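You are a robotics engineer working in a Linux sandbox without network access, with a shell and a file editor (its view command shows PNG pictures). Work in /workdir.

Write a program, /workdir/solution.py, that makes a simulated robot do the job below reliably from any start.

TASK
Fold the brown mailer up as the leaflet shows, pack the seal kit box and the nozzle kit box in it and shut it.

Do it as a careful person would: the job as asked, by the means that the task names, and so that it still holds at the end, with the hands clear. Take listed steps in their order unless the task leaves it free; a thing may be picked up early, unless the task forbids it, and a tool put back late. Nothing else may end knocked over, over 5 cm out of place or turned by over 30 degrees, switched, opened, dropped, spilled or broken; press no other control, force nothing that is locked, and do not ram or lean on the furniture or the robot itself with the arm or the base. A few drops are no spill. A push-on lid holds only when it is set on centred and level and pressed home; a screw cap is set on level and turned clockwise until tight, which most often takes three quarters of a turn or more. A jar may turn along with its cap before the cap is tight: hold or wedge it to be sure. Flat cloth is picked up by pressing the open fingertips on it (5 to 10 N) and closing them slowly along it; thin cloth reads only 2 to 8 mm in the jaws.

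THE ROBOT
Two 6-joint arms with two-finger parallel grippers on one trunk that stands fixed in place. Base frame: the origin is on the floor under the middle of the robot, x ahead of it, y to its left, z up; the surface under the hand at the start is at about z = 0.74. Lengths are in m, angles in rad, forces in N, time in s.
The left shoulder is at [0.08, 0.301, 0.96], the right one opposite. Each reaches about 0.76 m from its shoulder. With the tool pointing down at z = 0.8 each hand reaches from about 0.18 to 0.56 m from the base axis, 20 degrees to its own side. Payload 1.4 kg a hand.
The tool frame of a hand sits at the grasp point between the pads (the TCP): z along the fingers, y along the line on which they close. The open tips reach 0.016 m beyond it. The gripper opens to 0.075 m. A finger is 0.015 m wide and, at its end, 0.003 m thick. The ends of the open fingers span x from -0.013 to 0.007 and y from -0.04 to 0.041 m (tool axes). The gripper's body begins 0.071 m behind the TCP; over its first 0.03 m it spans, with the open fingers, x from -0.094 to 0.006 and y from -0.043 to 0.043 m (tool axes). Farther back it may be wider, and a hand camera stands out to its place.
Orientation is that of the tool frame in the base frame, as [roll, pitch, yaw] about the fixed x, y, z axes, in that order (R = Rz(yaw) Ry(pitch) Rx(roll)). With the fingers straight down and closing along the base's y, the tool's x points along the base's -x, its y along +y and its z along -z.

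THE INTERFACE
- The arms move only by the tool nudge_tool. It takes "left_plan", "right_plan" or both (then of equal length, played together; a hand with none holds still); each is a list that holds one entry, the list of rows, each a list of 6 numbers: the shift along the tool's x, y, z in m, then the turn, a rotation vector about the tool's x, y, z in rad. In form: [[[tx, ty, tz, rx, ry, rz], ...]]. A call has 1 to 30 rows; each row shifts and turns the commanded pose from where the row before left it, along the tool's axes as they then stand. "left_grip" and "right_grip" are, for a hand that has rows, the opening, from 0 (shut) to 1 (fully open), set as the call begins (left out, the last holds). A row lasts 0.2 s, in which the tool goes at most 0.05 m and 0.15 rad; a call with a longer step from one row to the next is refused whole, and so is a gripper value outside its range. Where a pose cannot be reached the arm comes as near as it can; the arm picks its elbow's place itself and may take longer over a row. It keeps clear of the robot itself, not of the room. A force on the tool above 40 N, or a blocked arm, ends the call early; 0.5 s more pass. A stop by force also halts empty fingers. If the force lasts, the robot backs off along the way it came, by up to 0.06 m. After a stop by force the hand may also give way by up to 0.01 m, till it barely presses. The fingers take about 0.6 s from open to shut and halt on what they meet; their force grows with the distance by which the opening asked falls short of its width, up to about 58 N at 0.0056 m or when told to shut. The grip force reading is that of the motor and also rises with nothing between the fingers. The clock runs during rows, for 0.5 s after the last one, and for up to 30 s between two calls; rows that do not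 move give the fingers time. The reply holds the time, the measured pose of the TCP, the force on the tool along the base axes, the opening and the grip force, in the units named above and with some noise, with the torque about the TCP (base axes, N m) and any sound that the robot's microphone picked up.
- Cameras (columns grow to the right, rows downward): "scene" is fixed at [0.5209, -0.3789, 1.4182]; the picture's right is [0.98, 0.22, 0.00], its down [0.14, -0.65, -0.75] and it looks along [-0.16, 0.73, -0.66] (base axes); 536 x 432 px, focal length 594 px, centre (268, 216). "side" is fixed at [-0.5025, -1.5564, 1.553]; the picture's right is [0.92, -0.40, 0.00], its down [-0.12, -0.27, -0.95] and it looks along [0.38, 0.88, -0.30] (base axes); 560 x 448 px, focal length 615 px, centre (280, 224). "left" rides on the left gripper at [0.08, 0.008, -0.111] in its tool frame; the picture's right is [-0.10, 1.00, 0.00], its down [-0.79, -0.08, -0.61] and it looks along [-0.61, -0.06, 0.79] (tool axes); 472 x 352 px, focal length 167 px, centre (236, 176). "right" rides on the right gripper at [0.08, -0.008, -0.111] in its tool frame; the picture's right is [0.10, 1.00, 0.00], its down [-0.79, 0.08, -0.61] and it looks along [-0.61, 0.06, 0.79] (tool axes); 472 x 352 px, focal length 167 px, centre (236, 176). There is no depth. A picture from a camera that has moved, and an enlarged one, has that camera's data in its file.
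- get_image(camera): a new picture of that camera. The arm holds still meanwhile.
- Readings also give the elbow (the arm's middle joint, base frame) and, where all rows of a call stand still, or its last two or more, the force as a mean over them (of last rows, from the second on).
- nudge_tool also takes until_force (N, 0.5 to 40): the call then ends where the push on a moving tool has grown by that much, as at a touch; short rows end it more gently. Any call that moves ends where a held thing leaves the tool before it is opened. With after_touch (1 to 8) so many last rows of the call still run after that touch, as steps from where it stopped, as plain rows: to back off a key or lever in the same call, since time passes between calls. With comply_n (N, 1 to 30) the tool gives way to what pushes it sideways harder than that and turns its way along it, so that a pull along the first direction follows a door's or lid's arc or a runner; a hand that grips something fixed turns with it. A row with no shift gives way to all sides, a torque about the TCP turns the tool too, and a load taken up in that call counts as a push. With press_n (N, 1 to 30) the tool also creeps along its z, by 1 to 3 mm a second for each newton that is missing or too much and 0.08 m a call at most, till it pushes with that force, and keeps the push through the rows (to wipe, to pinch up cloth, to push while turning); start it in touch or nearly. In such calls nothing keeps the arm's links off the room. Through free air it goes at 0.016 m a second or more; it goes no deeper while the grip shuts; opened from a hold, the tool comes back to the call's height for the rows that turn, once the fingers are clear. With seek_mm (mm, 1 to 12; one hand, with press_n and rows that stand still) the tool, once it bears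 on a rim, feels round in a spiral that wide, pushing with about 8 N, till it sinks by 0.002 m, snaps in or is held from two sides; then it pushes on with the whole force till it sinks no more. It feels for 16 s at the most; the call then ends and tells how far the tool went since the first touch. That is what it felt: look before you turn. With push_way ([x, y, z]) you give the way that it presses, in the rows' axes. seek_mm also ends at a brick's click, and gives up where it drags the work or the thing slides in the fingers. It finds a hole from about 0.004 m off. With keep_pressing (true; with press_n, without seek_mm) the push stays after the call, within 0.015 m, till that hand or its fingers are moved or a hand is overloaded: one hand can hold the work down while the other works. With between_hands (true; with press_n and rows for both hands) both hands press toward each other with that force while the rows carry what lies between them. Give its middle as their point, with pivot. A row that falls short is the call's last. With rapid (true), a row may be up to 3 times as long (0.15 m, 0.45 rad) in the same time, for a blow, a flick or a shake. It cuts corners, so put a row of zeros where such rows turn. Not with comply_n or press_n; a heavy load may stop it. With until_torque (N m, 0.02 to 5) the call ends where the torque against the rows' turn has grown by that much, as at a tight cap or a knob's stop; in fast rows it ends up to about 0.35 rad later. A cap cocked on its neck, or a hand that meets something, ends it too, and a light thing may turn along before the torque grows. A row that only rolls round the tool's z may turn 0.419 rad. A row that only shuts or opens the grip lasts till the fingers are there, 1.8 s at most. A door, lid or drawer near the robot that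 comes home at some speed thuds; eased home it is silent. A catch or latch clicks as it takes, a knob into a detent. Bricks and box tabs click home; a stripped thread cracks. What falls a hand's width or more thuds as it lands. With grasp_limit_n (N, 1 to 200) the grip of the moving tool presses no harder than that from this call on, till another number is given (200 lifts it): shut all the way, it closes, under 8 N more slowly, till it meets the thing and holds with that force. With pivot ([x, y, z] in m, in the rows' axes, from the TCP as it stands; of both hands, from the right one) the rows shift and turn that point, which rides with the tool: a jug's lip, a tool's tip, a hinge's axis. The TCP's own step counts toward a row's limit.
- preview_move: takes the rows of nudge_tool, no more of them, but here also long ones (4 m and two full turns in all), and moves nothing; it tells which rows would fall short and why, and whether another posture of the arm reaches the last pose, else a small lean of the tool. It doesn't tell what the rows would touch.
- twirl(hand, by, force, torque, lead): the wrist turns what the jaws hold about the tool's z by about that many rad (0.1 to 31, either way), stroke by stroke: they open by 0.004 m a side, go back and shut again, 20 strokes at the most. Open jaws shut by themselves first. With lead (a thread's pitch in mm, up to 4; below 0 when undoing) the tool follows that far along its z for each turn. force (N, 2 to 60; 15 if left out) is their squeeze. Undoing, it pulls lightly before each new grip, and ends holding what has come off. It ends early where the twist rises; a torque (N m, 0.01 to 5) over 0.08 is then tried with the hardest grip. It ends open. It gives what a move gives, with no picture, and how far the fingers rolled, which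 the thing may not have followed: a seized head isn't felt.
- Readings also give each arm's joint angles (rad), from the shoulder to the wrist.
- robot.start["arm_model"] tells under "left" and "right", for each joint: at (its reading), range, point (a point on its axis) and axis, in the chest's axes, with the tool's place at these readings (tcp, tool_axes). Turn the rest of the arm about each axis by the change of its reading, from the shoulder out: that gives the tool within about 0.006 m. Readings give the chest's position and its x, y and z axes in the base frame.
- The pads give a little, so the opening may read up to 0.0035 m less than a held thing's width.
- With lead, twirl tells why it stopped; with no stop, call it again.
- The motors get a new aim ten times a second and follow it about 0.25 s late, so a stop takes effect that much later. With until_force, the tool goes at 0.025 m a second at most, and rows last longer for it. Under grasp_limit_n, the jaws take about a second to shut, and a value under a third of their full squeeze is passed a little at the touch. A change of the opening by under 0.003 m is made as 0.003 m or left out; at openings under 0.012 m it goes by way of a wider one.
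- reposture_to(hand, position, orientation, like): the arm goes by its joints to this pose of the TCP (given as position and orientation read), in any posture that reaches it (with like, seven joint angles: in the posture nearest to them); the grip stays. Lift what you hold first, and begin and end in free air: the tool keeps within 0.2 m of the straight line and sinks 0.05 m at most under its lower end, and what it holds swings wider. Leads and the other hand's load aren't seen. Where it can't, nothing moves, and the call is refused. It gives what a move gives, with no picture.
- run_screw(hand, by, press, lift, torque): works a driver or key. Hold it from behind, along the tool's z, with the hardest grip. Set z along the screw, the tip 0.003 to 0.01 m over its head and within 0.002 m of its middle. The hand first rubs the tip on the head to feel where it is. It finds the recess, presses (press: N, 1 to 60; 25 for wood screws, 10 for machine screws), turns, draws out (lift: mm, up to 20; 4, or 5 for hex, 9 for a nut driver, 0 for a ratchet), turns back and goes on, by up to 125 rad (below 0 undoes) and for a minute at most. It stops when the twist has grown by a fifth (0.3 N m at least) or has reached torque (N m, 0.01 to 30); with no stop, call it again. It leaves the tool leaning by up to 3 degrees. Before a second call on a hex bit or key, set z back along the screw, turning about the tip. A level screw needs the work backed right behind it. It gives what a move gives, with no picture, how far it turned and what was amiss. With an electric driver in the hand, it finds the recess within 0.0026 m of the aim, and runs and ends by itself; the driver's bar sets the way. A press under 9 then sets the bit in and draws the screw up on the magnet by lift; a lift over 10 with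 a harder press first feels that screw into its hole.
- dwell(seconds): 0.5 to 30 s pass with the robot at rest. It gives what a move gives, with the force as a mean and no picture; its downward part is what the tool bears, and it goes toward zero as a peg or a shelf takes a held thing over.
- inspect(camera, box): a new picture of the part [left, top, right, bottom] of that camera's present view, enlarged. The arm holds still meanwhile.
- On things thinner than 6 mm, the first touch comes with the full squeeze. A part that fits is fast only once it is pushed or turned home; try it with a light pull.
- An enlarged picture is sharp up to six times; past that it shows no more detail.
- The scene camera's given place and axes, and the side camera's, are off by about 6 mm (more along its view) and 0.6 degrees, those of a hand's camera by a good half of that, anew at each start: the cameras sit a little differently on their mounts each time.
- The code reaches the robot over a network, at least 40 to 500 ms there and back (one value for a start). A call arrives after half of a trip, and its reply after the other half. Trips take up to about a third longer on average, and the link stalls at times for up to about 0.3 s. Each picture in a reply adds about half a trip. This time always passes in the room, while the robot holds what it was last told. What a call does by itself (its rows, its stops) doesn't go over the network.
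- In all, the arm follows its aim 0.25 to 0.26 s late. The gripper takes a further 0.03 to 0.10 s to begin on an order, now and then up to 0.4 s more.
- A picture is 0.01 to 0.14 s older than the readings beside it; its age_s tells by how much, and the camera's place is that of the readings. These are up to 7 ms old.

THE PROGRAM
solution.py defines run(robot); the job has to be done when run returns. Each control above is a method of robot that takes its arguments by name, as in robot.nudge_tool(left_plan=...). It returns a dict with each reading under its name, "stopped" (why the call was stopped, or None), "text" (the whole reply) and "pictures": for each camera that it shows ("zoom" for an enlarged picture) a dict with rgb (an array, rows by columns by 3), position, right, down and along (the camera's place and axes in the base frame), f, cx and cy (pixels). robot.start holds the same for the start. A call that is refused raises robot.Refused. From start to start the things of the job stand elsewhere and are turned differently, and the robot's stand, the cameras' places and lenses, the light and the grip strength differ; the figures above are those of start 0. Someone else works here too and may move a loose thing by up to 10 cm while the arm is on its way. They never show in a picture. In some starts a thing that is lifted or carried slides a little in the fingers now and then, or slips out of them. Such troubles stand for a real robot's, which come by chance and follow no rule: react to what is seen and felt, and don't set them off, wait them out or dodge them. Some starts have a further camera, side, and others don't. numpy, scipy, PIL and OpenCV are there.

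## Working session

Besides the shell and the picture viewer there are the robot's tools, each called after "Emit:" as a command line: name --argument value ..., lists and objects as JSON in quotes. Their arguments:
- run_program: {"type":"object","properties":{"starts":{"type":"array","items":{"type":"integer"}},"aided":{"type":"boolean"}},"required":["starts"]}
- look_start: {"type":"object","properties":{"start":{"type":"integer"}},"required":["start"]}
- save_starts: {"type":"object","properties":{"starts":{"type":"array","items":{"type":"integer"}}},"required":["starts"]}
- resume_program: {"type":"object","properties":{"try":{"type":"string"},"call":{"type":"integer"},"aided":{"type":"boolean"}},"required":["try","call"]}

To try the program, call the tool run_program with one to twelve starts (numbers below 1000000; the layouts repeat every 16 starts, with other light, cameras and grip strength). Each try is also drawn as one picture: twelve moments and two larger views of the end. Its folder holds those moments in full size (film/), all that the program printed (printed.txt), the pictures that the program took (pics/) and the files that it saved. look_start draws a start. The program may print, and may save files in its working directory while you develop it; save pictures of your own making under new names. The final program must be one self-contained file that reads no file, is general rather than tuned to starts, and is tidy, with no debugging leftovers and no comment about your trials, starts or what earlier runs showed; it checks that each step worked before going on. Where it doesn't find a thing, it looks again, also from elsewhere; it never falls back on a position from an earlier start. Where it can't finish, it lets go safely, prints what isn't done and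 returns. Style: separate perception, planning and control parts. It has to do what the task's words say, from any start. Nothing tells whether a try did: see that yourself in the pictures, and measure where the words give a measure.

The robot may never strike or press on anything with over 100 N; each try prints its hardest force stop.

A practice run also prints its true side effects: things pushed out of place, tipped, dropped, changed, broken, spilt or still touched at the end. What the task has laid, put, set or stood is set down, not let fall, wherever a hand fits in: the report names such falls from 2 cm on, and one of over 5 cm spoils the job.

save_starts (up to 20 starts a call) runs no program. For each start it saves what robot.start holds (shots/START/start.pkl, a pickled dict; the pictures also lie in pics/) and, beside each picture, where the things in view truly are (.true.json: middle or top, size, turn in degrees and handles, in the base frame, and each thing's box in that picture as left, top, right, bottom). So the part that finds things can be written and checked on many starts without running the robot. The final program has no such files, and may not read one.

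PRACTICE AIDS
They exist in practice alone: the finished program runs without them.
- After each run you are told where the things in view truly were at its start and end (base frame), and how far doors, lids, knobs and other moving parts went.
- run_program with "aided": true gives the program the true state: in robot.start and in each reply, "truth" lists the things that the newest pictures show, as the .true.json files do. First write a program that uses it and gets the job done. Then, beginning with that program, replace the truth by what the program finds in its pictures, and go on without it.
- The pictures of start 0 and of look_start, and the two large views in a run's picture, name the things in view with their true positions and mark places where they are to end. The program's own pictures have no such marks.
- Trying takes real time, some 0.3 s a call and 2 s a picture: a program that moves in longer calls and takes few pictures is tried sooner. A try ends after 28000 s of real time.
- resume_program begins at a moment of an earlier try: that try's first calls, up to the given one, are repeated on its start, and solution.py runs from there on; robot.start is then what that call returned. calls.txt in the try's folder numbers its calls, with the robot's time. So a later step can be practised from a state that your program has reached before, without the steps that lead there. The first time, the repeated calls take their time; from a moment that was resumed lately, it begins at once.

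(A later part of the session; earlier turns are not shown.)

Emit:
run_program --starts '[96,97,104,107,110,100,101,102,98,109,111,103]' --aided true

```text
start 96: the program ran to its end; ended at 2987 s after 1205 calls; force stops 0; side effects: none; picture: runs/104_start96/film.png
truly, at the start (base frame, m): brown mailer middle [0.406, 0.284, 0.741], turned -25.0 degrees; seal kit box middle [0.231, 0.576, 0.75], turned 82.0 degrees; brown mailer inside top [0.408, 0.288, 0.743], turned -25.0 degrees; nozzle kit box middle [0.239, 0.028, 0.75], turned 35.0 degrees; port cap middle [0.322, -0.073, 0.751], turned -90.0 degrees; inlet valve middle [0.39, -0.083, 0.753], turned -90.0 degrees; port cap middle [0.322, -0.135, 0.751], turned -90.0 degrees; brown mailer left wall top middle [0.266, 0.349, 0.741], turned to -0.0 degrees (shut 90.0, open 0.0); brown mailer left outer wall middle [0.297, 0.334, 0.741], turned to -0.0 degrees (shut 90.0, open 0.0); brown mailer left inner wall middle [0.235, 0.363, 0.741], turned to -0.0 degrees (shut 90.0, open 0.0); brown mailer front wall middle [0.372, 0.209, 0.741], turned to 0.0 degrees (shut 90.0, open 0.0); inlet valve middle [0.45, -0.083, 0.753], turned -65.0 degrees; brown mailer left back ear middle [0.343, 0.403, 0.741], turned to 0.0 degrees (shut 90.0, open 0.0); brown mailer left front ear middle [0.274, 0.255, 0.741], turned to -0.0 degrees (shut 90.0, open 0.0); port cap middle [0.322, -0.197, 0.751], turned -90.0 degrees; brown mailer right front ear middle [0.47, 0.165, 0.741], turned to -0.0 degrees (shut 90.0, open 0.0)
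truly, at the end (base frame, m): brown mailer middle [0.357, 0.191, 0.741], turned -61.0 degrees; seal kit box middle [0.359, 0.189, 0.753], turned -62.0 degrees; brown mailer inside top [0.36, 0.193, 0.743], turned -61.0 degrees; nozzle kit box middle [0.36, 0.189, 0.773], turned -62.0 degrees; port cap middle [0.322, -0.197, 0.751], turned -90.0 degrees; port cap middle [0.322, -0.259, 0.751], turned -90.0 degrees; port cap middle [0.322, -0.135, 0.751], turned -90.0 degrees; port cap middle [0.322, -0.321, 0.751], turned -90.0 degrees; inlet valve middle [0.39, -0.083, 0.753], turned -90.0 degrees; port cap middle [0.322, -0.073, 0.751], turned -90.0 degrees; outlet valve middle [0.39, -0.373, 0.753], turned -90.0 degrees; inlet valve middle [0.45, -0.085, 0.753], turned -64.0 degrees; outlet valve middle [0.45, -0.373, 0.753], turned -65.0 degrees; inlet valve middle [0.51, -0.083, 0.753], turned -40.0 degrees; outlet valve middle [0.51, -0.373, 0.753], turned -40.0 degrees; brown mailer left back ear middle [0.34, 0.279, 0.771], turned to 89.5 degrees (shut 90.0, open 0.0)
truly, parts that move: brown mailer left wall top turns from 90 (shut) to 0 (open) degrees: -0 at the start, -0 to 98.8 on the way, 92.2 at the end; brown mailer left outer wall turns from 90 (shut) to 0 (open) degrees: -0 at the start, -0.1 to 90.5 on the way, 89.6 at the end; brown mailer left inner wall turns from 90 (shut) to 0 (open) degrees: -0 at the start, -0 to 101.9 on the way, 87.1 at the end; brown mailer front wall turns from 90 (shut) to 0 (open) degrees: 0 at the start, 0 to 146.7 on the way, 89.2 at the end; brown mailer left back ear turns from 90 (shut) to 0 (open) degrees: 0 at the start, -9.8 to 152.9 on the way, 89.5 at the end; brown mailer left front ear turns from 90 (shut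) to 0 (open) degrees: -0 at the start, -23.7 to 161 on the way, 89.4 at the end; brown mailer right front ear turns from 90 (shut) to 0 (open) degrees: -0 at the start, -23.7 to 151.5 on the way, 89.4 at the end; brown mailer left lid wing turns from 90 (shut) to 0 (open) degrees: 0 at the start, 0 to 156.3 on the way, 93.2 at the end
raising the front flap: the front flap did not come up
raising the tuck flap: the tuck flap did not come up
raising the tuck flap: the tuck flap did not come up
raising the tuck flap: the tuck flap did not come up
raising the tuck flap: the tuck flap did not come up
raising the tuck flap: the tuck flap did not come up

start 97: the program ran to its end; ended at 2156 s after 985 calls; force stops 1, the hardest at 40 N; side effects: none; picture: runs/104_start97/film.png
truly, at the start (base frame, m): brown mailer middle [0.417, -0.062, 0.741], turned -164.0 degrees; seal kit box middle [0.714, 0.062, 0.75], turned -158.0 degrees; brown mailer inside top [0.419, -0.066, 0.743], turned -164.0 degrees; nozzle kit box middle [0.309, -0.303, 0.75], turned -53.0 degrees; brown mailer right back ear middle [0.337, -0.171, 0.741], turned to 0.0 degrees (shut 90.0, open 0.0); brown mailer right wall top middle [0.269, -0.106, 0.741], turned to -0.0 degrees (shut 90.0, open 0.0); brown mailer right inner wall middle [0.236, -0.115, 0.741], turned to -0.0 degrees (shut 90.0, open 0.0); brown mailer right outer wall middle [0.302, -0.096, 0.741], turned to -0.0 degrees (shut 90.0, open 0.0); brown mailer right lid wing middle [0.367, -0.248, 0.741], turned to 0.0 degrees (shut 90.0, open 0.0); port cap middle [0.176, -0.279, 0.751], turned -135.0 degrees; inlet valve middle [0.217, -0.334, 0.753], turned -135.0 degrees; brown mailer right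 front ear middle [0.291, -0.014, 0.741], turned to -0.0 degrees (shut 90.0, open 0.0); brown mailer back wall middle [0.441, -0.142, 0.741], turned to -0.0 degrees (shut 90.0, open 0.0); inlet valve middle [0.26, -0.377, 0.753], turned -110.0 degrees; brown mailer lid middle [0.463, -0.22, 0.741], turned to -0.0 degrees (shut 90.0, open 0.0); brown mailer front wall middle [0.394, 0.017, 0.741], turned to 0.0 degrees (shut 90.0, open 0.0)
truly, at the end (base frame, m): brown mailer middle [0.313, -0.023, 0.741], turned -59.0 degrees; seal kit box middle [0.314, -0.018, 0.753], turned 120.0 degrees; brown mailer inside top [0.317, -0.021, 0.743], turned -59.0 degrees; nozzle kit box middle [0.313, -0.019, 0.773], turned -58.0 degrees; inlet valve middle [0.302, -0.419, 0.753], turned -85.0 degrees; inlet valve middle [0.26, -0.377, 0.753], turned -110.0 degrees; inlet valve middle [0.217, -0.334, 0.753], turned -135.0 degrees; port cap middle [0.176, -0.279, 0.751], turned -135.0 degrees; leaflet middle [0.375, -0.627, 0.873], turned -135.0 degrees; brown mailer left back ear middle [0.293, 0.064, 0.771], turned to 89.5 degrees (shut 90.0, open 0.0); brown mailer left wall top middle [0.269, 0.05, 0.804], turned to 92.0 degrees (shut 90.0, open 0.0); brown mailer right front ear middle [0.332, -0.111, 0.772], turned to 89.5 degrees (shut 90.0, open 0.0); brown mailer left outer wall middle [0.267, 0.053, 0.773], turned to 89.6 degrees (shut 90.0, open 0.0); brown mailer right wall top middle [0.357, -0.096, 0.805], turned to 87.9 degrees (shut 90.0, open 0.0); brown mailer left inner wall middle [0.271, 0.046, 0.774], turned to 87.4 degrees (shut 90.0, open 0.0); brown mailer left lid wing middle [0.274, 0.044, 0.779], turned to 89.3 degrees (shut 90.0, open 0.0)
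truly, parts that move: brown mailer right back ear turns from 90 (shut) to 0 (open) degrees: 0 at the start, -25.4 to 154.9 on the way, 89.5 at the end; brown mailer right wall top turns from 90 (shut) to 0 (open) degrees: -0 at the start, -0 to 99.3 on the way, 87.9 at the end; brown mailer right inner wall turns from 90 (shut) to 0 (open) degrees: -0 at the start, -0 to 109.1 on the way, 91.4 at the end; brown mailer right outer wall turns from 90 (shut) to 0 (open) degrees: -0 at the start, -0 to 90.4 on the way, 89.6 at the end; brown mailer right lid wing turns from 90 (shut) to 0 (open) degrees: 0 at the start, 0 to 150.2 on the way, 89.3 at the end; brown mailer right front ear turns from 90 (shut) to 0 (open) degrees: -0 at the start, -24.6 to 158.1 on the way, 89.5 at the end; brown mailer back wall turns from 90 (shut) to 0 (open) degrees: -0 at the start, -0.1 to 146.9 on the way, 91.2 at the end; brown mailer lid turns from 90 (shut) to 0 (open) degrees: -0 at the start, -21 to 91.5 on the way, 91.5 at the end
raising the front flap: a move ended early: stopped in row 10 (right hand): the force on the tool passed its limit at 40 N (the readings are from after the stop); the commanded pose is now the measured one
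raising the front flap: the front flap did not come up
packing the nozzle kit box: the nozzle kit box has slipped out of the hand
shutting the lid: the tuck flap has not gone in
shutting the lid: the tuck flap has not gone in

start 104: the program ran to its end; ended at 1702 s after 793 calls; force stops 1, the hardest at 40 N; side effects: none; picture: runs/104_start104/film.png
truly, at the start (base frame, m): brown mailer middle [0.412, -0.061, 0.741], turned -128.0 degrees; seal kit box middle [0.732, 0.028, 0.75], turned -110.0 degrees; brown mailer inside top [0.415, -0.063, 0.743], turned -128.0 degrees; nozzle kit box middle [0.356, -0.317, 0.75], turned -75.0 degrees; brown mailer front wall middle [0.347, -0.01, 0.741], turned to 0.0 degrees (shut 90.0, open 0.0); leaflet middle [0.375, -0.627, 0.873], turned -135.0 degrees; brown mailer right front ear middle [0.281, -0.095, 0.741], turned to -0.0 degrees (shut 90.0, open 0.0); brown mailer left front ear middle [0.415, 0.074, 0.741], turned to -0.0 degrees (shut 90.0, open 0.0); inlet valve middle [0.302, -0.419, 0.753], turned -85.0 degrees; inlet valve middle [0.26, -0.377, 0.753], turned -110.0 degrees; outlet valve middle [0.097, -0.624, 0.753], turned -85.0 degrees; inlet valve middle [0.217, -0.334, 0.753], turned -135.0 degrees; brown mailer right outer wall middle [0.338, -0.155, 0.741], turned to -0.0 degrees (shut 90.0, open 0.0); brown mailer left outer wall middle [0.486, 0.033, 0.741], turned to -0.0 degrees (shut 90.0, open 0.0); brown mailer right wall top middle [0.316, -0.182, 0.741], turned to -0.0 degrees (shut 90.0, open 0.0); brown mailer left wall top middle [0.508, 0.061, 0.741], turned to -0.0 degrees (shut 90.0, open 0.0)
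truly, at the end (base frame, m): brown mailer middle [0.342, -0.028, 0.741], turned -71.0 degrees; seal kit box middle [0.339, -0.03, 0.753], turned -70.0 degrees; brown mailer inside top [0.346, -0.026, 0.743], turned -71.0 degrees; nozzle kit box middle [0.337, -0.025, 0.773], turned -70.0 degrees; inlet valve middle [0.302, -0.419, 0.753], turned -85.0 degrees; inlet valve middle [0.26, -0.377, 0.753], turned -110.0 degrees; inlet valve middle [0.217, -0.334, 0.753], turned -135.0 degrees; leaflet middle [0.375, -0.627, 0.873], turned -135.0 degrees; port cap middle [0.176, -0.279, 0.751], turned -135.0 degrees; outlet valve middle [0.097, -0.624, 0.753], turned -85.0 degrees; brown mailer left back ear middle [0.34, 0.062, 0.771], turned to 89.5 degrees (shut 90.0, open 0.0); brown mailer left wall top middle [0.313, 0.053, 0.804], turned to 93.1 degrees (shut 90.0, open 0.0); brown mailer left outer wall middle [0.312, 0.056, 0.773], turned to 89.6 degrees (shut 90.0, open 0.0); brown mailer left inner wall middle [0.315, 0.049, 0.773], turned to 86.2 degrees (shut 90.0, open 0.0); brown mailer left lid wing middle [0.318, 0.044, 0.779], turned to 94.5 degrees (shut 90.0, open 0.0); brown mailer left front ear middle [0.286, 0.043, 0.772], turned to 89.4 degrees (shut 90.0, open 0.0)
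truly, parts that move: brown mailer front wall turns from 90 (shut) to 0 (open) degrees: 0 at the start, 0 to 148.5 on the way, 89.2 at the end; brown mailer right front ear turns from 90 (shut) to 0 (open) degrees: -0 at the start, -27.8 to 158.7 on the way, 89.4 at the end; brown mailer left front ear turns from 90 (shut) to 0 (open) degrees: -0 at the start, -27.8 to 158.3 on the way, 89.4 at the end; brown mailer right outer wall turns from 90 (shut) to 0 (open) degrees: -0 at the start, -0.1 to 90.4 on the way, 89.6 at the end; brown mailer left outer wall turns from 90 (shut) to 0 (open) degrees: -0 at the start, -0.1 to 90.5 on the way, 89.6 at the end; brown mailer right wall top turns from 90 (shut) to 0 (open) degrees: -0 at the start, -0.1 to 99.2 on the way, 88.2 at the end; brown mailer left wall top turns from 90 (shut) to 0 (open) degrees: -0 at the start, -0 to 98.7 on the way, 93.1 at the end; brown mailer right lid wing turns from 90 (shut) to 0 (open) degrees: 0 at the start, 0 to 154.9 on the way, 92.4 at the end
raising the front flap: a move ended early: stopped in row 4 (right hand): the force on the tool passed its limit at 40 N (the readings are from after the stop); the commanded pose is now the measured one
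raising the tuck flap: the tuck flap did not come up

start 107: the program ran to its end; ended at 1903 s after 809 calls; force stops 1, the hardest at 40 N; side effects: none; picture: runs/104_start107/film.png
truly, at the start (base frame, m): brown mailer middle [0.449, -0.105, 0.741], turned -113.0 degrees; seal kit box middle [0.654, 0.118, 0.75], turned -130.0 degrees; brown mailer inside top [0.452, -0.107, 0.743], turned -113.0 degrees; nozzle kit box middle [0.352, -0.377, 0.75], turned -75.0 degrees; inlet valve middle [0.337, -0.525, 0.753], turned -85.0 degrees; inlet valve middle [0.295, -0.483, 0.753], turned -110.0 degrees; leaflet middle [0.411, -0.733, 0.873], turned -135.0 degrees; inlet valve middle [0.252, -0.441, 0.753], turned -135.0 degrees; port cap middle [0.168, -0.429, 0.751], turned -135.0 degrees; port cap middle [0.08, -0.517, 0.751], turned -135.0 degrees; port cap middle [0.211, -0.385, 0.751], turned -135.0 degrees; brown mailer right inner wall middle [0.376, -0.279, 0.741], turned to -0.0 degrees (shut 90.0, open 0.0); brown mailer right wall top middle [0.389, -0.248, 0.741], turned to -0.0 degrees (shut 90.0, open 0.0); brown mailer right outer wall middle [0.403, -0.216, 0.741], turned to -0.0 degrees (shut 90.0, open 0.0)
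truly, at the end (base frame, m): brown mailer middle [0.337, -0.154, 0.741], turned -62.0 degrees; seal kit box middle [0.333, -0.148, 0.753], turned 118.0 degrees; brown mailer inside top [0.341, -0.152, 0.743], turned -62.0 degrees; nozzle kit box middle [0.339, -0.158, 0.773], turned -62.0 degrees; inlet valve middle [0.337, -0.525, 0.753], turned -85.0 degrees; inlet valve middle [0.295, -0.483, 0.753], turned -110.0 degrees; inlet valve middle [0.252, -0.441, 0.753], turned -135.0 degrees; leaflet middle [0.411, -0.733, 0.873], turned -135.0 degrees; port cap middle [0.211, -0.385, 0.751], turned -135.0 degrees; port cap middle [0.168, -0.429, 0.751], turned -135.0 degrees; brown mailer right front ear middle [0.351, -0.243, 0.772], turned to 89.5 degrees (shut 90.0, open 0.0); brown mailer right wall top middle [0.377, -0.229, 0.805], turned to 89.9 degrees (shut 90.0, open 0.0); brown mailer right outer wall middle [0.379, -0.232, 0.773], turned to 89.6 degrees (shut 90.0, open 0.0); brown mailer right inner wall middle [0.376, -0.226, 0.774], turned to 89.4 degrees (shut 90.0, open 0.0); brown mailer right lid wing middle [0.375, -0.221, 0.779], turned to 90.7 degrees (shut 90.0, open 0.0); brown mailer right back ear middle [0.402, -0.216, 0.771], turned to 89.5 degrees (shut 90.0, open 0.0)
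truly, parts that move: brown mailer right inner wall turns from 90 (shut) to 0 (open) degrees: -0 at the start, -0 to 102.3 on the way, 89.4 at the end; brown mailer right wall top turns from 90 (shut) to 0 (open) degrees: -0 at the start, -0 to 99.2 on the way, 89.9 at the end; brown mailer right outer wall turns from 90 (shut) to 0 (open) degrees: -0 at the start, -0.1 to 90.4 on the way, 89.6 at the end; brown mailer right back ear turns from 90 (shut) to 0 (open) degrees: 0 at the start, -23.7 to 152.3 on the way, 89.5 at the end; brown mailer right lid wing turns from 90 (shut) to 0 (open) degrees: 0 at the start, 0 to 152.1 on the way, 90.7 at the end; brown mailer right front ear turns from 90 (shut) to 0 (open) degrees: -0 at the start, -27.8 to 161.5 on the way, 89.5 at the end; brown mailer left outer wall turns from 90 (shut) to 0 (open) degrees: -0 at the start, -0.1 to 90.5 on the way, 89.6 at the end; brown mailer left wall top turns from 90 (shut) to 0 (open) degrees: -0 at the start, -0.1 to 98.8 on the way, 85.6 at the end
raising the front flap: a move ended early: stopped in row 3 (right hand): the force on the tool passed its limit at 40 N (the readings are from after the stop); the commanded pose is now the measured one
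raising the tuck flap: the tuck flap did not come up

start 110: the program ran to its end; ended at 1839 s after 906 calls; force stops 0; side effects: none; picture: runs/104_start110/film.png
truly, at the start (base frame, m): brown mailer middle [0.284, -0.12, 0.741], turned -137.0 degrees; seal kit box middle [0.557, -0.045, 0.75], turned 123.0 degrees; brown mailer inside top [0.286, -0.123, 0.743], turned -137.0 degrees; nozzle kit box middle [0.236, -0.332, 0.75], turned -7.0 degrees; brown mailer right back ear middle [0.262, -0.254, 0.741], turned to 0.0 degrees (shut 90.0, open 0.0); brown mailer right lid wing middle [0.324, -0.309, 0.741], turned to 0.0 degrees (shut 90.0, open 0.0); brown mailer back wall middle [0.341, -0.181, 0.741], turned to -0.0 degrees (shut 90.0, open 0.0); brown mailer lid middle [0.397, -0.24, 0.741], turned to -0.0 degrees (shut 90.0, open 0.0); brown mailer right outer wall middle [0.196, -0.203, 0.741], turned to -0.0 degrees (shut 90.0, open 0.0); brown mailer right wall top middle [0.171, -0.227, 0.741], turned to -0.0 degrees (shut 90.0, open 0.0); brown mailer right inner wall middle [0.146, -0.25, 0.741], turned to -0.0 degrees (shut 90.0, open 0.0); brown mailer tuck flap middle [0.45, -0.296, 0.741], turned to -0.0 degrees (shut 90.0, open 0.0); inlet valve middle [0.146, -0.405, 0.753], turned -135.0 degrees; inlet valve middle [0.189, -0.448, 0.753], turned -110.0 degrees; brown mailer right front ear middle [0.15, -0.135, 0.741], turned to -0.0 degrees (shut 90.0, open 0.0); brown mailer left lid wing middle [0.469, -0.171, 0.741], turned to 0.0 degrees (shut 90.0, open 0.0)
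truly, at the end (base frame, m): brown mailer middle [0.37, 0.045, 0.741], turned -110.0 degrees; seal kit box middle [0.369, 0.048, 0.753], turned 71.0 degrees; brown mailer inside top [0.374, 0.044, 0.743], turned -110.0 degrees; nozzle kit box middle [0.367, 0.045, 0.773], turned 71.0 degrees; inlet valve middle [0.189, -0.448, 0.753], turned -110.0 degrees; inlet valve middle [0.146, -0.405, 0.753], turned -135.0 degrees; inlet valve middle [0.231, -0.49, 0.753], turned -85.0 degrees; brown mailer left wall top middle [0.399, 0.125, 0.804], turned to 92.6 degrees (shut 90.0, open 0.0); brown mailer left front ear middle [0.372, 0.135, 0.772], turned to 89.4 degrees (shut 90.0, open 0.0); brown mailer left outer wall middle [0.4, 0.128, 0.773], turned to 89.6 degrees (shut 90.0, open 0.0); brown mailer left inner wall middle [0.398, 0.121, 0.774], turned to 86.7 degrees (shut 90.0, open 0.0); brown mailer left lid wing middle [0.398, 0.117, 0.779], turned to 89.8 degrees (shut 90.0, open 0.0); brown mailer left back ear middle [0.426, 0.115, 0.771], turned to 89.5 degrees (shut 90.0, open 0.0); brown mailer right wall top middle [0.342, -0.035, 0.804], turned to 93.3 degrees (shut 90.0, open 0.0); brown mailer right outer wall middle [0.34, -0.038, 0.773], turned to 89.6 degrees (shut 90.0, open 0.0); brown mailer right back ear middle [0.368, -0.045, 0.771], turned to 89.5 degrees (shut 90.0, open 0.0)
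truly, parts that move: brown mailer right back ear turns from 90 (shut) to 0 (open) degrees: 0 at the start, -23.7 to 154.1 on the way, 89.5 at the end; brown mailer right lid wing turns from 90 (shut) to 0 (open) degrees: 0 at the start, 0 to 153.8 on the way, 91.7 at the end; brown mailer back wall turns from 90 (shut) to 0 (open) degrees: -0 at the start, -0.1 to 146.4 on the way, 91.1 at the end; brown mailer lid turns from 90 (shut) to 0 (open) degrees: -0 at the start, -0.2 to 91.5 on the way, 91.5 at the end; brown mailer right outer wall turns from 90 (shut) to 0 (open) degrees: -0 at the start, -0.1 to 90.4 on the way, 89.6 at the end; brown mailer right wall top turns from 90 (shut) to 0 (open) degrees: -0 at the start, -0.1 to 99.3 on the way, 93.3 at the end; brown mailer right inner wall turns from 90 (shut) to 0 (open) degrees: -0 at the start, -0.1 to 110.5 on the way, 86.1 at the end; brown mailer tuck flap turns from 90 (shut) to 0 (open) degrees: -0 at the start, -39.2 to 131.8 on the way, 88.1 at the end
raising the front flap: the front flap did not come up
raising the tuck flap: the tuck flap did not come up
raising the tuck flap: the tuck flap did not come up

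start 100: the program ran to its end; ended at 4414 s after 1983 calls; force stops 1, the hardest at 40 N; side effects: none; picture: runs/104_start100/film.png
truly, at the start (base frame, m): brown mailer middle [0.352, 0.315, 0.741], turned -125.0 degrees; seal kit box middle [0.584, 0.561, 0.75], turned 178.0 degrees; brown mailer inside top [0.355, 0.312, 0.743], turned -125.0 degrees; nozzle kit box middle [0.484, 0.04, 0.75], turned -52.0 degrees; port cap middle [0.372, -0.321, 0.751], turned -90.0 degrees; port cap middle [0.372, -0.383, 0.751], turned -90.0 degrees; port cap middle [0.372, -0.259, 0.751], turned -90.0 degrees; brown mailer front wall middle [0.284, 0.362, 0.741], turned to 0.0 degrees (shut 90.0, open 0.0); outlet valve middle [0.44, -0.373, 0.753], turned -90.0 degrees; brown mailer left front ear middle [0.346, 0.449, 0.741], turned to -0.0 degrees (shut 90.0, open 0.0); port cap middle [0.372, -0.197, 0.751], turned -90.0 degrees; brown mailer right front ear middle [0.223, 0.273, 0.741], turned to -0.0 degrees (shut 90.0, open 0.0); brown mailer left outer wall middle [0.42, 0.413, 0.741], turned to -0.0 degrees (shut 90.0, open 0.0); outlet valve middle [0.5, -0.373, 0.753], turned -65.0 degrees; brown mailer left wall top middle [0.44, 0.442, 0.741], turned to -0.0 degrees (shut 90.0, open 0.0); brown mailer right outer wall middle [0.283, 0.216, 0.741], turned to -0.0 degrees (shut 90.0, open 0.0)
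truly, at the end (base frame, m): brown mailer middle [0.376, 0.194, 0.741], turned -101.0 degrees; seal kit box middle [0.584, 0.561, 0.75], turned 178.0 degrees; brown mailer inside top [0.38, 0.193, 0.743], turned -101.0 degrees; nozzle kit box middle [0.496, 0.026, 0.75], turned -53.0 degrees; port cap middle [0.372, -0.197, 0.751], turned -90.0 degrees; port cap middle [0.372, -0.259, 0.751], turned -90.0 degrees; port cap middle [0.372, -0.135, 0.751], turned -90.0 degrees; port cap middle [0.372, -0.321, 0.751], turned -90.0 degrees; port cap middle [0.374, -0.076, 0.751], turned -97.0 degrees; port cap middle [0.372, -0.383, 0.751], turned -90.0 degrees; inlet valve middle [0.44, -0.083, 0.753], turned -90.0 degrees; brown mailer left front ear middle [0.363, 0.283, 0.772], turned to 89.5 degrees (shut 90.0, open 0.0); brown mailer left wall top middle [0.392, 0.278, 0.805], turned to 81.7 degrees (shut 90.0, open 0.0); outlet valve middle [0.44, -0.373, 0.753], turned -90.0 degrees; brown mailer left lid wing middle [0.447, 0.283, 0.854], turned to -0.4 degrees (shut 90.0, open 0.0); brown mailer left outer wall middle [0.393, 0.281, 0.773], turned to 89.6 degrees (shut 90.0, open 0.0)
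truly, parts that move: brown mailer front wall turns from 90 (shut) to 0 (open) degrees: 0 at the start, 0 to 147.4 on the way, 88.8 at the end; brown mailer left front ear turns from 90 (shut) to 0 (open) degrees: -0 at the start, -25.8 to 160.1 on the way, 89.5 at the end; brown mailer right front ear turns from 90 (shut) to 0 (open) degrees: -0 at the start, -25.8 to 6.2 on the way, -1.5 at the end; brown mailer left outer wall turns from 90 (shut) to 0 (open) degrees: -0 at the start, -0.1 to 90.5 on the way, 89.6 at the end; brown mailer left wall top turns from 90 (shut) to 0 (open) degrees: -0 at the start, -0 to 97.9 on the way, 81.7 at the end; brown mailer right outer wall turns from 90 (shut) to 0 (open) degrees: -0 at the start, -1.6 to 3.1 on the way, 0 at the end; brown mailer right lid wing turns from 90 (shut) to 0 (open) degrees: 0 at the start, -3 to 0.7 on the way, -1.1 at the end; brown mailer right inner wall turns from 90 (shut) to 0 (open) degrees: -0 at the start, -0.7 to 11.9 on the way, 0.3 at the end
raising the tuck flap: the tuck flap did not come up
raising the tuck flap: the tuck flap did not come up
rolling in the right side wall: the wall is not in the left hand
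rolling in the right side wall: the wall is not in the left hand
rolling in the right side wall: a move ended early: stopped in row 4 (right hand): the force on the tool passed its limit at 40 N (the readings are from after the stop); the commanded pose is now the measured one
rolling in the right side wall: the wall is not in the left hand
rolling in the right side wall: the wall is not in the left hand
rolling in the right side wall: the wall is not in the left hand
rolling in the right side wall: the wall is not in the left hand
rolling in the right side wall: the wall is not in the left hand

start 101: the program ran to its end; ended at 1863 s after 807 calls; force stops 0; side effects: none; picture: runs/104_start101/film.png
truly, at the start (base frame, m): brown mailer middle [0.436, -0.169, 0.741], turned -129.0 degrees; seal kit box middle [0.695, -0.013, 0.75], turned 29.0 degrees; brown mailer inside top [0.439, -0.172, 0.743], turned -129.0 degrees; nozzle kit box middle [0.397, -0.498, 0.75], turned -132.0 degrees; brown mailer right wall top middle [0.339, -0.29, 0.741], turned to -0.0 degrees (shut 90.0, open 0.0); brown mailer right front ear middle [0.305, -0.202, 0.741], turned to -0.0 degrees (shut 90.0, open 0.0); brown mailer right inner wall middle [0.318, -0.317, 0.741], turned to -0.0 degrees (shut 90.0, open 0.0); brown mailer right outer wall middle [0.361, -0.263, 0.741], turned to -0.0 degrees (shut 90.0, open 0.0); brown mailer right back ear middle [0.433, -0.304, 0.741], turned to 0.0 degrees (shut 90.0, open 0.0); brown mailer front wall middle [0.372, -0.117, 0.741], turned to 0.0 degrees (shut 90.0, open 0.0); port cap middle [0.211, -0.456, 0.751], turned -135.0 degrees; brown mailer back wall middle [0.501, -0.221, 0.741], turned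 to -0.0 degrees (shut 90.0, open 0.0); brown mailer right lid wing middle [0.502, -0.35, 0.741], turned to 0.0 degrees (shut 90.0, open 0.0); inlet valve middle [0.252, -0.511, 0.753], turned -135.0 degrees; port cap middle [0.168, -0.5, 0.751], turned -135.0 degrees; brown mailer left front ear middle [0.44, -0.034, 0.741], turned to -0.0 degrees (shut 90.0, open 0.0)
truly, at the end (base frame, m): brown mailer middle [0.472, -0.277, 0.741], turned -161.0 degrees; seal kit box middle [0.465, -0.275, 0.753], turned 19.0 degrees; brown mailer inside top [0.473, -0.28, 0.743], turned -161.0 degrees; nozzle kit box middle [0.47, -0.272, 0.773], turned 20.0 degrees; leaflet middle [0.411, -0.804, 0.873], turned -135.0 degrees; inlet valve middle [0.337, -0.596, 0.753], turned -85.0 degrees; inlet valve middle [0.295, -0.554, 0.753], turned -110.0 degrees; inlet valve middle [0.252, -0.511, 0.753], turned -135.0 degrees; port cap middle [0.211, -0.456, 0.751], turned -135.0 degrees; port cap middle [0.168, -0.5, 0.751], turned -135.0 degrees; port cap middle [0.124, -0.544, 0.751], turned -135.0 degrees; brown mailer front wall middle [0.455, -0.227, 0.773], turned to 89.2 degrees (shut 90.0, open 0.0); brown mailer left front ear middle [0.542, -0.221, 0.772], turned to 89.4 degrees (shut 90.0, open 0.0); brown mailer tuck flap middle [0.456, -0.23, 0.772], turned to 88.1 degrees (shut 90.0, open 0.0); brown mailer right back ear middle [0.401, -0.331, 0.771], turned to 89.5 degrees (shut 90.0, open 0.0); brown mailer left wall top middle [0.552, -0.248, 0.805], turned to 87.1 degrees (shut 90.0, open 0.0)
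truly, parts that move: brown mailer right wall top turns from 90 (shut) to 0 (open) degrees: -0 at the start, -0 to 98.6 on the way, 89.9 at the end; brown mailer right front ear turns from 90 (shut) to 0 (open) degrees: -0 at the start, -24.8 to 167.3 on the way, 89.5 at the end; brown mailer right inner wall turns from 90 (shut) to 0 (open) degrees: -0 at the start, -0 to 110.6 on the way, 89.4 at the end; brown mailer right outer wall turns from 90 (shut) to 0 (open) degrees: -0 at the start, -0 to 90.4 on the way, 89.6 at the end; brown mailer right back ear turns from 90 (shut) to 0 (open) degrees: 0 at the start, -23.3 to 154.8 on the way, 89.5 at the end; brown mailer front wall turns from 90 (shut) to 0 (open) degrees: 0 at the start, 0 to 147 on the way, 89.2 at the end; brown mailer back wall turns from 90 (shut) to 0 (open) degrees: -0 at the start, -0.1 to 146.2 on the way, 91.2 at the end; brown mailer right lid wing turns from 90 (shut) to 0 (open) degrees: 0 at the start, -0.2 to 154.3 on the way, 91.9 at the end

start 102: the program ran to its end; ended at 1892 s after 867 calls; force stops 1, the hardest at 40 N; side effects: none; picture: runs/104_start102/film.png
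truly, at the start (base frame, m): brown mailer middle [0.46, -0.192, 0.741], turned -107.0 degrees; seal kit box middle [0.728, -0.091, 0.75], turned 170.0 degrees; brown mailer inside top [0.464, -0.193, 0.743], turned -107.0 degrees; nozzle kit box middle [0.366, -0.459, 0.75], turned 64.0 degrees; brown mailer right front ear middle [0.351, -0.272, 0.741], turned to -0.0 degrees (shut 90.0, open 0.0); port cap middle [0.211, -0.456, 0.751], turned -135.0 degrees; brown mailer right inner wall middle [0.406, -0.373, 0.741], turned to -0.0 degrees (shut 90.0, open 0.0); brown mailer right wall top middle [0.415, -0.341, 0.741], turned to -0.0 degrees (shut 90.0, open 0.0); brown mailer right outer wall middle [0.425, -0.307, 0.741], turned to -0.0 degrees (shut 90.0, open 0.0); brown mailer left front ear middle [0.413, -0.066, 0.741], turned to -0.0 degrees (shut 90.0, open 0.0); inlet valve middle [0.252, -0.511, 0.753], turned -135.0 degrees; brown mailer front wall middle [0.381, -0.169, 0.741], turned to 0.0 degrees (shut 90.0, open 0.0); inlet valve middle [0.295, -0.554, 0.753], turned -110.0 degrees; brown mailer right back ear middle [0.507, -0.319, 0.741], turned to 0.0 degrees (shut 90.0, open 0.0); brown mailer left outer wall middle [0.495, -0.077, 0.741], turned to -0.0 degrees (shut 90.0, open 0.0); brown mailer left wall top middle [0.505, -0.044, 0.741], turned to -0.0 degrees (shut 90.0, open 0.0)
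truly, at the end (base frame, m): brown mailer middle [0.346, -0.184, 0.741], turned -109.0 degrees; seal kit box middle [0.343, -0.187, 0.753], turned -108.0 degrees; brown mailer inside top [0.35, -0.186, 0.743], turned -109.0 degrees; nozzle kit box middle [0.342, -0.188, 0.773], turned 72.0 degrees; inlet valve middle [0.295, -0.554, 0.753], turned -110.0 degrees; inlet valve middle [0.337, -0.596, 0.753], turned -85.0 degrees; inlet valve middle [0.252, -0.511, 0.753], turned -135.0 degrees; port cap middle [0.211, -0.456, 0.751], turned -135.0 degrees; leaflet middle [0.411, -0.804, 0.873], turned -135.0 degrees; brown mailer left front ear middle [0.346, -0.094, 0.772], turned to 89.4 degrees (shut 90.0, open 0.0); brown mailer right wall top middle [0.319, -0.265, 0.804], turned to 93.6 degrees (shut 90.0, open 0.0); brown mailer left outer wall middle [0.375, -0.101, 0.773], turned to 89.6 degrees (shut 90.0, open 0.0); brown mailer left wall top middle [0.374, -0.104, 0.804], turned to 91.5 degrees (shut 90.0, open 0.0); brown mailer right back ear middle [0.346, -0.274, 0.771], turned to 89.5 degrees (shut 90.0, open 0.0); brown mailer right outer wall middle [0.318, -0.268, 0.773], turned to 89.6 degrees (shut 90.0, open 0.0); brown mailer left inner wall middle [0.373, -0.107, 0.774], turned to 87.9 degrees (shut 90.0, open 0.0)
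truly, parts that move: brown mailer right front ear turns from 90 (shut) to 0 (open) degrees: -0 at the start, -27.8 to 166.4 on the way, 89.4 at the end; brown mailer right inner wall turns from 90 (shut) to 0 (open) degrees: -0 at the start, -0.1 to 109.6 on the way, 85.7 at the end; brown mailer right wall top turns from 90 (shut) to 0 (open) degrees: -0 at the start, -0 to 99 on the way, 93.6 at the end; brown mailer right outer wall turns from 90 (shut) to 0 (open) degrees: -0 at the start, -0.1 to 90.4 on the way, 89.6 at the end; brown mailer left front ear turns from 90 (shut) to 0 (open) degrees: -0 at the start, -27.8 to 156.9 on the way, 89.4 at the end; brown mailer front wall turns from 90 (shut) to 0 (open) degrees: 0 at the start, 0 to 148.3 on the way, 89.2 at the end; brown mailer right back ear turns from 90 (shut) to 0 (open) degrees: 0 at the start, -20.6 to 148.7 on the way, 89.5 at the end; brown mailer left outer wall turns from 90 (shut) to 0 (open) degrees: -0 at the start, -0.1 to 90.5 on the way, 89.6 at the end
raising the front flap: the front flap did not come up
raising the tuck flap: the tuck flap did not come up
folding the right front ear: a move ended early: stopped in row 3 (right hand): the force on the tool passed its limit at 40 N (the readings are from after the stop); the commanded pose is now the measured one

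start 98: the program ran to its end; ended at 324 s after 166 calls; force stops 0; side effects: none; picture: runs/104_start98/film.png
truly, at the start (base frame, m): brown mailer middle [0.31, 0.203, 0.741], turned -176.0 degrees; seal kit box middle [0.425, 0.413, 0.75], turned 139.0 degrees; brown mailer inside top [0.31, 0.199, 0.743], turned -176.0 degrees; nozzle kit box middle [0.364, -0.089, 0.75], turned 3.0 degrees; brown mailer right lid wing middle [0.222, 0.032, 0.741], turned to 0.0 degrees (shut 90.0, open 0.0); brown mailer lid middle [0.322, 0.039, 0.741], turned to -0.0 degrees (shut 90.0, open 0.0); brown mailer right back ear middle [0.208, 0.114, 0.741], turned to 0.0 degrees (shut 90.0, open 0.0); brown mailer tuck flap middle [0.327, -0.038, 0.741], turned to -0.0 degrees (shut 90.0, open 0.0); brown mailer back wall middle [0.316, 0.12, 0.741], turned to -0.0 degrees (shut 90.0, open 0.0); brown mailer left lid wing middle [0.422, 0.047, 0.741], turned to 0.0 degrees (shut 90.0, open 0.0); brown mailer right outer wall middle [0.19, 0.194, 0.741], turned to -0.0 degrees (shut 90.0, open 0.0); brown mailer left back ear middle [0.423, 0.13, 0.741], turned to 0.0 degrees (shut 90.0, open 0.0); brown mailer right wall top middle [0.155, 0.192, 0.741], turned to -0.0 degrees (shut 90.0, open 0.0); port cap middle [0.322, -0.173, 0.751], turned -90.0 degrees; brown mailer right inner wall middle [0.121, 0.189, 0.741], turned to -0.0 degrees (shut 90.0, open 0.0); brown mailer left outer wall middle [0.429, 0.212, 0.741], turned to -0.0 degrees (shut 90.0, open 0.0)
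truly, at the end (base frame, m): brown mailer middle [0.31, 0.203, 0.741], turned -176.0 degrees; seal kit box middle [0.425, 0.413, 0.75], turned 139.0 degrees; brown mailer inside top [0.31, 0.199, 0.743], turned -176.0 degrees; nozzle kit box middle [0.364, -0.089, 0.75], turned 3.0 degrees; port cap middle [0.322, -0.235, 0.751], turned -90.0 degrees; port cap middle [0.322, -0.297, 0.751], turned -90.0 degrees; port cap middle [0.322, -0.173, 0.751], turned -90.0 degrees; port cap middle [0.322, -0.359, 0.751], turned -90.0 degrees; inlet valve middle [0.39, -0.183, 0.753], turned -90.0 degrees; brown mailer left front ear middle [0.411, 0.292, 0.741], turned to -0.0 degrees (shut 90.0, open 0.0); port cap middle [0.322, -0.421, 0.751], turned -90.0 degrees; inlet valve middle [0.45, -0.183, 0.753], turned -65.0 degrees; brown mailer front wall middle [0.303, 0.286, 0.741], turned to 0.0 degrees (shut 90.0, open 0.0); port cap middle [0.322, -0.483, 0.751], turned -90.0 degrees; inlet valve middle [0.51, -0.183, 0.753], turned -40.0 degrees; outlet valve middle [0.39, -0.473, 0.753], turned -90.0 degrees
truly, parts that move: brown mailer right lid wing turns from 90 (shut) to 0 (open) degrees: 0 at the start, 0 to 0 on the way, 0 at the end; brown mailer lid turns from 90 (shut) to 0 (open) degrees: -0 at the start, -0 to -0 on the way, -0 at the end; brown mailer right back ear turns from 90 (shut) to 0 (open) degrees: 0 at the start, 0 to 0 on the way, 0 at the end; brown mailer tuck flap turns from 90 (shut) to 0 (open) degrees: -0 at the start, -0 to -0 on the way, -0 at the end; brown mailer back wall turns from 90 (shut) to 0 (open) degrees: -0 at the start, -0 to -0 on the way, -0 at the end; brown mailer left lid wing turns from 90 (shut) to 0 (open) degrees: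 0 at the start, 0 to 0 on the way, 0 at the end; brown mailer right outer wall turns from 90 (shut) to 0 (open) degrees: -0 at the start, -0 to -0 on the way, -0 at the end; brown mailer left back ear turns from 90 (shut) to 0 (open) degrees: 0 at the start, 0 to 0 on the way, 0 at the end

start 109: the program ran to its end; ended at 1816 s after 900 calls; force stops 0; side effects: none; picture: runs/104_start109/film.png
truly, at the start (base frame, m): brown mailer middle [0.456, -0.078, 0.741], turned -127.0 degrees; seal kit box middle [0.73, -0.025, 0.75], turned -105.0 degrees; brown mailer inside top [0.459, -0.08, 0.743], turned -127.0 degrees; nozzle kit box middle [0.389, -0.31, 0.75], turned 76.0 degrees; brown mailer right inner wall middle [0.343, -0.229, 0.741], turned to -0.0 degrees (shut 90.0, open 0.0); brown mailer right wall top middle [0.364, -0.202, 0.741], turned to -0.0 degrees (shut 90.0, open 0.0); port cap middle [0.211, -0.315, 0.751], turned -135.0 degrees; inlet valve middle [0.252, -0.37, 0.753], turned -135.0 degrees; inlet valve middle [0.295, -0.412, 0.753], turned -110.0 degrees; brown mailer right outer wall middle [0.384, -0.174, 0.741], turned to -0.0 degrees (shut 90.0, open 0.0); brown mailer right back ear middle [0.457, -0.213, 0.741], turned to 0.0 degrees (shut 90.0, open 0.0); port cap middle [0.168, -0.359, 0.751], turned -135.0 degrees; inlet valve middle [0.337, -0.455, 0.753], turned -85.0 degrees; brown mailer right front ear middle [0.327, -0.115, 0.741], turned to -0.0 degrees (shut 90.0, open 0.0); brown mailer right lid wing middle [0.528, -0.256, 0.741], turned to 0.0 degrees (shut 90.0, open 0.0); brown mailer back wall middle [0.523, -0.128, 0.741], turned to -0.0 degrees (shut 90.0, open 0.0)
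truly, at the end (base frame, m): brown mailer middle [0.369, -0.065, 0.741], turned -120.0 degrees; seal kit box middle [0.366, -0.067, 0.753], turned -119.0 degrees; brown mailer inside top [0.373, -0.067, 0.743], turned -120.0 degrees; nozzle kit box middle [0.364, -0.067, 0.773], turned 61.0 degrees; inlet valve middle [0.337, -0.455, 0.753], turned -85.0 degrees; inlet valve middle [0.295, -0.412, 0.753], turned -110.0 degrees; leaflet middle [0.411, -0.662, 0.873], turned -135.0 degrees; inlet valve middle [0.252, -0.37, 0.753], turned -135.0 degrees; port cap middle [0.168, -0.359, 0.751], turned -135.0 degrees; port cap middle [0.211, -0.315, 0.751], turned -135.0 degrees; outlet valve middle [0.132, -0.66, 0.753], turned -85.0 degrees; outlet valve middle [0.09, -0.617, 0.753], turned -110.0 degrees; brown mailer left front ear middle [0.387, 0.023, 0.772], turned to 89.4 degrees (shut 90.0, open 0.0); brown mailer right back ear middle [0.351, -0.153, 0.771], turned to 89.5 degrees (shut 90.0, open 0.0); brown mailer left wall top middle [0.412, 0.009, 0.804], turned to 91.9 degrees (shut 90.0, open 0.0); brown mailer right wall top middle [0.327, -0.139, 0.804], turned to 93.3 degrees (shut 90.0, open 0.0)
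truly, parts that move: brown mailer right inner wall turns from 90 (shut) to 0 (open) degrees: -0 at the start, -0 to 100.4 on the way, 86 at the end; brown mailer right wall top turns from 90 (shut) to 0 (open) degrees: -0 at the start, -0 to 99.4 on the way, 93.3 at the end; brown mailer right outer wall turns from 90 (shut) to 0 (open) degrees: -0 at the start, -0.1 to 90.4 on the way, 89.6 at the end; brown mailer right back ear turns from 90 (shut) to 0 (open) degrees: 0 at the start, -25.5 to 154.6 on the way, 89.5 at the end; brown mailer right front ear turns from 90 (shut) to 0 (open) degrees: -0 at the start, -23.6 to 156 on the way, 89.4 at the end; brown mailer right lid wing turns from 90 (shut) to 0 (open) degrees: 0 at the start, 0 to 151.5 on the way, 90.2 at the end; brown mailer back wall turns from 90 (shut) to 0 (open) degrees: -0 at the start, -0.1 to 147 on the way, 91.2 at the end; brown mailer front wall turns from 90 (shut) to 0 (open) degrees: 0 at the start, 0 to 146.7 on the way, 89.2 at the end
raising the tuck flap: the tuck flap did not come up
raising the tuck flap: the tuck flap did not come up
raising the tuck flap: the tuck flap did not come up
raising the tuck flap: the tuck flap did not come up
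raising the tuck flap: the tuck flap did not come up

start 111: the program ran to its end; ended at 1811 s after 872 calls; force stops 0; side effects: none; picture: runs/104_start111/film.png
truly, at the start (base frame, m): brown mailer middle [0.471, -0.102, 0.741], turned -106.0 degrees; seal kit box middle [0.745, 0.119, 0.75], turned 130.0 degrees; brown mailer inside top [0.475, -0.103, 0.743], turned -106.0 degrees; nozzle kit box middle [0.462, -0.394, 0.75], turned 1.0 degrees; brown mailer right inner wall middle [0.42, -0.284, 0.741], turned to -0.0 degrees (shut 90.0, open 0.0); port cap middle [0.247, -0.35, 0.751], turned -135.0 degrees; brown mailer right front ear middle [0.364, -0.184, 0.741], turned to -0.0 degrees (shut 90.0, open 0.0); brown mailer right wall top middle [0.429, -0.251, 0.741], turned to -0.0 degrees (shut 90.0, open 0.0); brown mailer right outer wall middle [0.439, -0.218, 0.741], turned to -0.0 degrees (shut 90.0, open 0.0); inlet valve middle [0.288, -0.405, 0.753], turned -135.0 degrees; inlet valve middle [0.33, -0.448, 0.753], turned -110.0 degrees; port cap middle [0.203, -0.394, 0.751], turned -135.0 degrees; brown mailer right back ear middle [0.521, -0.228, 0.741], turned to 0.0 degrees (shut 90.0, open 0.0); brown mailer front wall middle [0.392, -0.08, 0.741], turned to 0.0 degrees (shut 90.0, open 0.0); inlet valve middle [0.373, -0.49, 0.753], turned -85.0 degrees; brown mailer back wall middle [0.551, -0.125, 0.741], turned to -0.0 degrees (shut 90.0, open 0.0)
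truly, at the end (base frame, m): brown mailer middle [0.399, -0.173, 0.741], turned -139.0 degrees; seal kit box middle [0.395, -0.172, 0.753], turned 40.0 degrees; brown mailer inside top [0.402, -0.176, 0.743], turned -139.0 degrees; nozzle kit box middle [0.393, -0.172, 0.773], turned 41.0 degrees; leaflet middle [0.446, -0.698, 0.873], turned -135.0 degrees; inlet valve middle [0.373, -0.49, 0.753], turned -85.0 degrees; inlet valve middle [0.33, -0.448, 0.753], turned -110.0 degrees; inlet valve middle [0.288, -0.405, 0.753], turned -135.0 degrees; port cap middle [0.203, -0.394, 0.751], turned -135.0 degrees; port cap middle [0.247, -0.35, 0.751], turned -135.0 degrees; brown mailer left front ear middle [0.445, -0.095, 0.772], turned to 89.4 degrees (shut 90.0, open 0.0); brown mailer left wall top middle [0.464, -0.117, 0.804], turned to 91.0 degrees (shut 90.0, open 0.0); brown mailer left outer wall middle [0.466, -0.115, 0.773], turned to 89.6 degrees (shut 90.0, open 0.0); brown mailer left inner wall middle [0.461, -0.119, 0.774], turned to 88.3 degrees (shut 90.0, open 0.0); brown mailer left lid wing middle [0.457, -0.125, 0.779], turned to 94.0 degrees (shut 90.0, open 0.0); brown mailer left back ear middle [0.482, -0.138, 0.771], turned to 89.5 degrees (shut 90.0, open 0.0)
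truly, parts that move: brown mailer right inner wall turns from 90 (shut) to 0 (open) degrees: -0 at the start, -0.1 to 101.2 on the way, 93.2 at the end; brown mailer right front ear turns from 90 (shut) to 0 (open) degrees: -0 at the start, -27.8 to 159.1 on the way, 89.4 at the end; brown mailer right wall top turns from 90 (shut) to 0 (open) degrees: -0 at the start, -0.1 to 99.2 on the way, 86.2 at the end; brown mailer right outer wall turns from 90 (shut) to 0 (open) degrees: -0 at the start, -0.1 to 90.4 on the way, 89.6 at the end; brown mailer right back ear turns from 90 (shut) to 0 (open) degrees: 0 at the start, -22.2 to 155.4 on the way, 89.5 at the end; brown mailer front wall turns from 90 (shut) to 0 (open) degrees: 0 at the start, 0 to 148 on the way, 89.2 at the end; brown mailer back wall turns from 90 (shut) to 0 (open) degrees: -0 at the start, -0.2 to 145.8 on the way, 91.2 at the end; brown mailer right lid wing turns from 90 (shut) to 0 (open) degrees: 0 at the start, 0 to 157.3 on the way, 93.7 at the end
raising the tuck flap: the tuck flap did not come up
raising the tuck flap: the tuck flap did not come up
folding the left back ear: the mailer has been moved

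start 103: the program ran to its end; ended at 1749 s after 849 calls; force stops 0; side effects: none; picture: runs/104_start103/film.png
truly, at the start (base frame, m): brown mailer middle [0.437, -0.087, 0.741], turned -167.0 degrees; seal kit box middle [0.572, 0.108, 0.75], turned -121.0 degrees; brown mailer inside top [0.438, -0.091, 0.743], turned -167.0 degrees; nozzle kit box middle [0.241, -0.266, 0.75], turned -27.0 degrees; brown mailer right lid wing middle [0.376, -0.269, 0.741], turned to 0.0 degrees (shut 90.0, open 0.0); brown mailer right back ear middle [0.35, -0.19, 0.741], turned to 0.0 degrees (shut 90.0, open 0.0); brown mailer lid middle [0.474, -0.247, 0.741], turned to -0.0 degrees (shut 90.0, open 0.0); brown mailer back wall middle [0.455, -0.168, 0.741], turned to -0.0 degrees (shut 90.0, open 0.0); brown mailer tuck flap middle [0.491, -0.323, 0.741], turned to -0.0 degrees (shut 90.0, open 0.0); brown mailer right outer wall middle [0.32, -0.114, 0.741], turned to -0.0 degrees (shut 90.0, open 0.0); brown mailer right wall top middle [0.286, -0.121, 0.741], turned to -0.0 degrees (shut 90.0, open 0.0); brown mailer right inner wall middle [0.253, -0.129, 0.741], turned to -0.0 degrees (shut 90.0, open 0.0); inlet valve middle [0.217, -0.405, 0.753], turned -135.0 degrees; port cap middle [0.176, -0.35, 0.751], turned -135.0 degrees; inlet valve middle [0.26, -0.448, 0.753], turned -110.0 degrees; inlet valve middle [0.302, -0.49, 0.753], turned -85.0 degrees
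truly, at the end (base frame, m): brown mailer middle [0.339, -0.153, 0.741], turned -102.0 degrees; seal kit box middle [0.337, -0.148, 0.753], turned 76.0 degrees; nozzle kit box middle [0.337, -0.156, 0.773], turned -102.0 degrees; inlet valve middle [0.302, -0.49, 0.753], turned -85.0 degrees; inlet valve middle [0.26, -0.448, 0.753], turned -110.0 degrees; leaflet middle [0.375, -0.698, 0.873], turned -135.0 degrees; inlet valve middle [0.217, -0.405, 0.753], turned -135.0 degrees; outlet valve middle [0.097, -0.695, 0.753], turned -85.0 degrees; port cap middle [0.088, -0.438, 0.751], turned -135.0 degrees; port cap middle [0.132, -0.394, 0.751], turned -135.0 degrees; port cap middle [0.045, -0.482, 0.751], turned -135.0 degrees; port cap middle [0.176, -0.35, 0.751], turned -135.0 degrees; port cap middle [0.001, -0.525, 0.751], turned -135.0 degrees; brown mailer left front ear middle [0.328, -0.063, 0.772], turned to 89.4 degrees (shut 90.0, open 0.0); port cap middle [-0.043, -0.569, 0.751], turned -135.0 degrees; brown mailer left outer wall middle [0.357, -0.066, 0.773], turned to 89.6 degrees (shut 90.0, open 0.0)
truly, parts that move: brown mailer right lid wing turns from 90 (shut) to 0 (open) degrees: 0 at the start, 0 to 150.3 on the way, 89.4 at the end; brown mailer right back ear turns from 90 (shut) to 0 (open) degrees: 0 at the start, -21.2 to 158 on the way, 89.4 at the end; brown mailer lid turns from 90 (shut) to 0 (open) degrees: -0 at the start, -0.1 to 91.5 on the way, 91.4 at the end; brown mailer back wall turns from 90 (shut) to 0 (open) degrees: -0 at the start, -0.2 to 145.4 on the way, 91.2 at the end; brown mailer tuck flap turns from 90 (shut) to 0 (open) degrees: -0 at the start, -39.3 to 142 on the way, 88.1 at the end; brown mailer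 right outer wall turns from 90 (shut) to 0 (open) degrees: -0 at the start, -0.1 to 90.5 on the way, 89.6 at the end; brown mailer right wall top turns from 90 (shut) to 0 (open) degrees: -0 at the start, -0.1 to 98.8 on the way, 88.9 at the end; brown mailer right inner wall turns from 90 (shut) to 0 (open) degrees: -0 at the start, -0.1 to 104.4 on the way, 90.4 at the end
raising the front flap: the front flap did not come up
raising the tuck flap: the tuck flap did not come up
```

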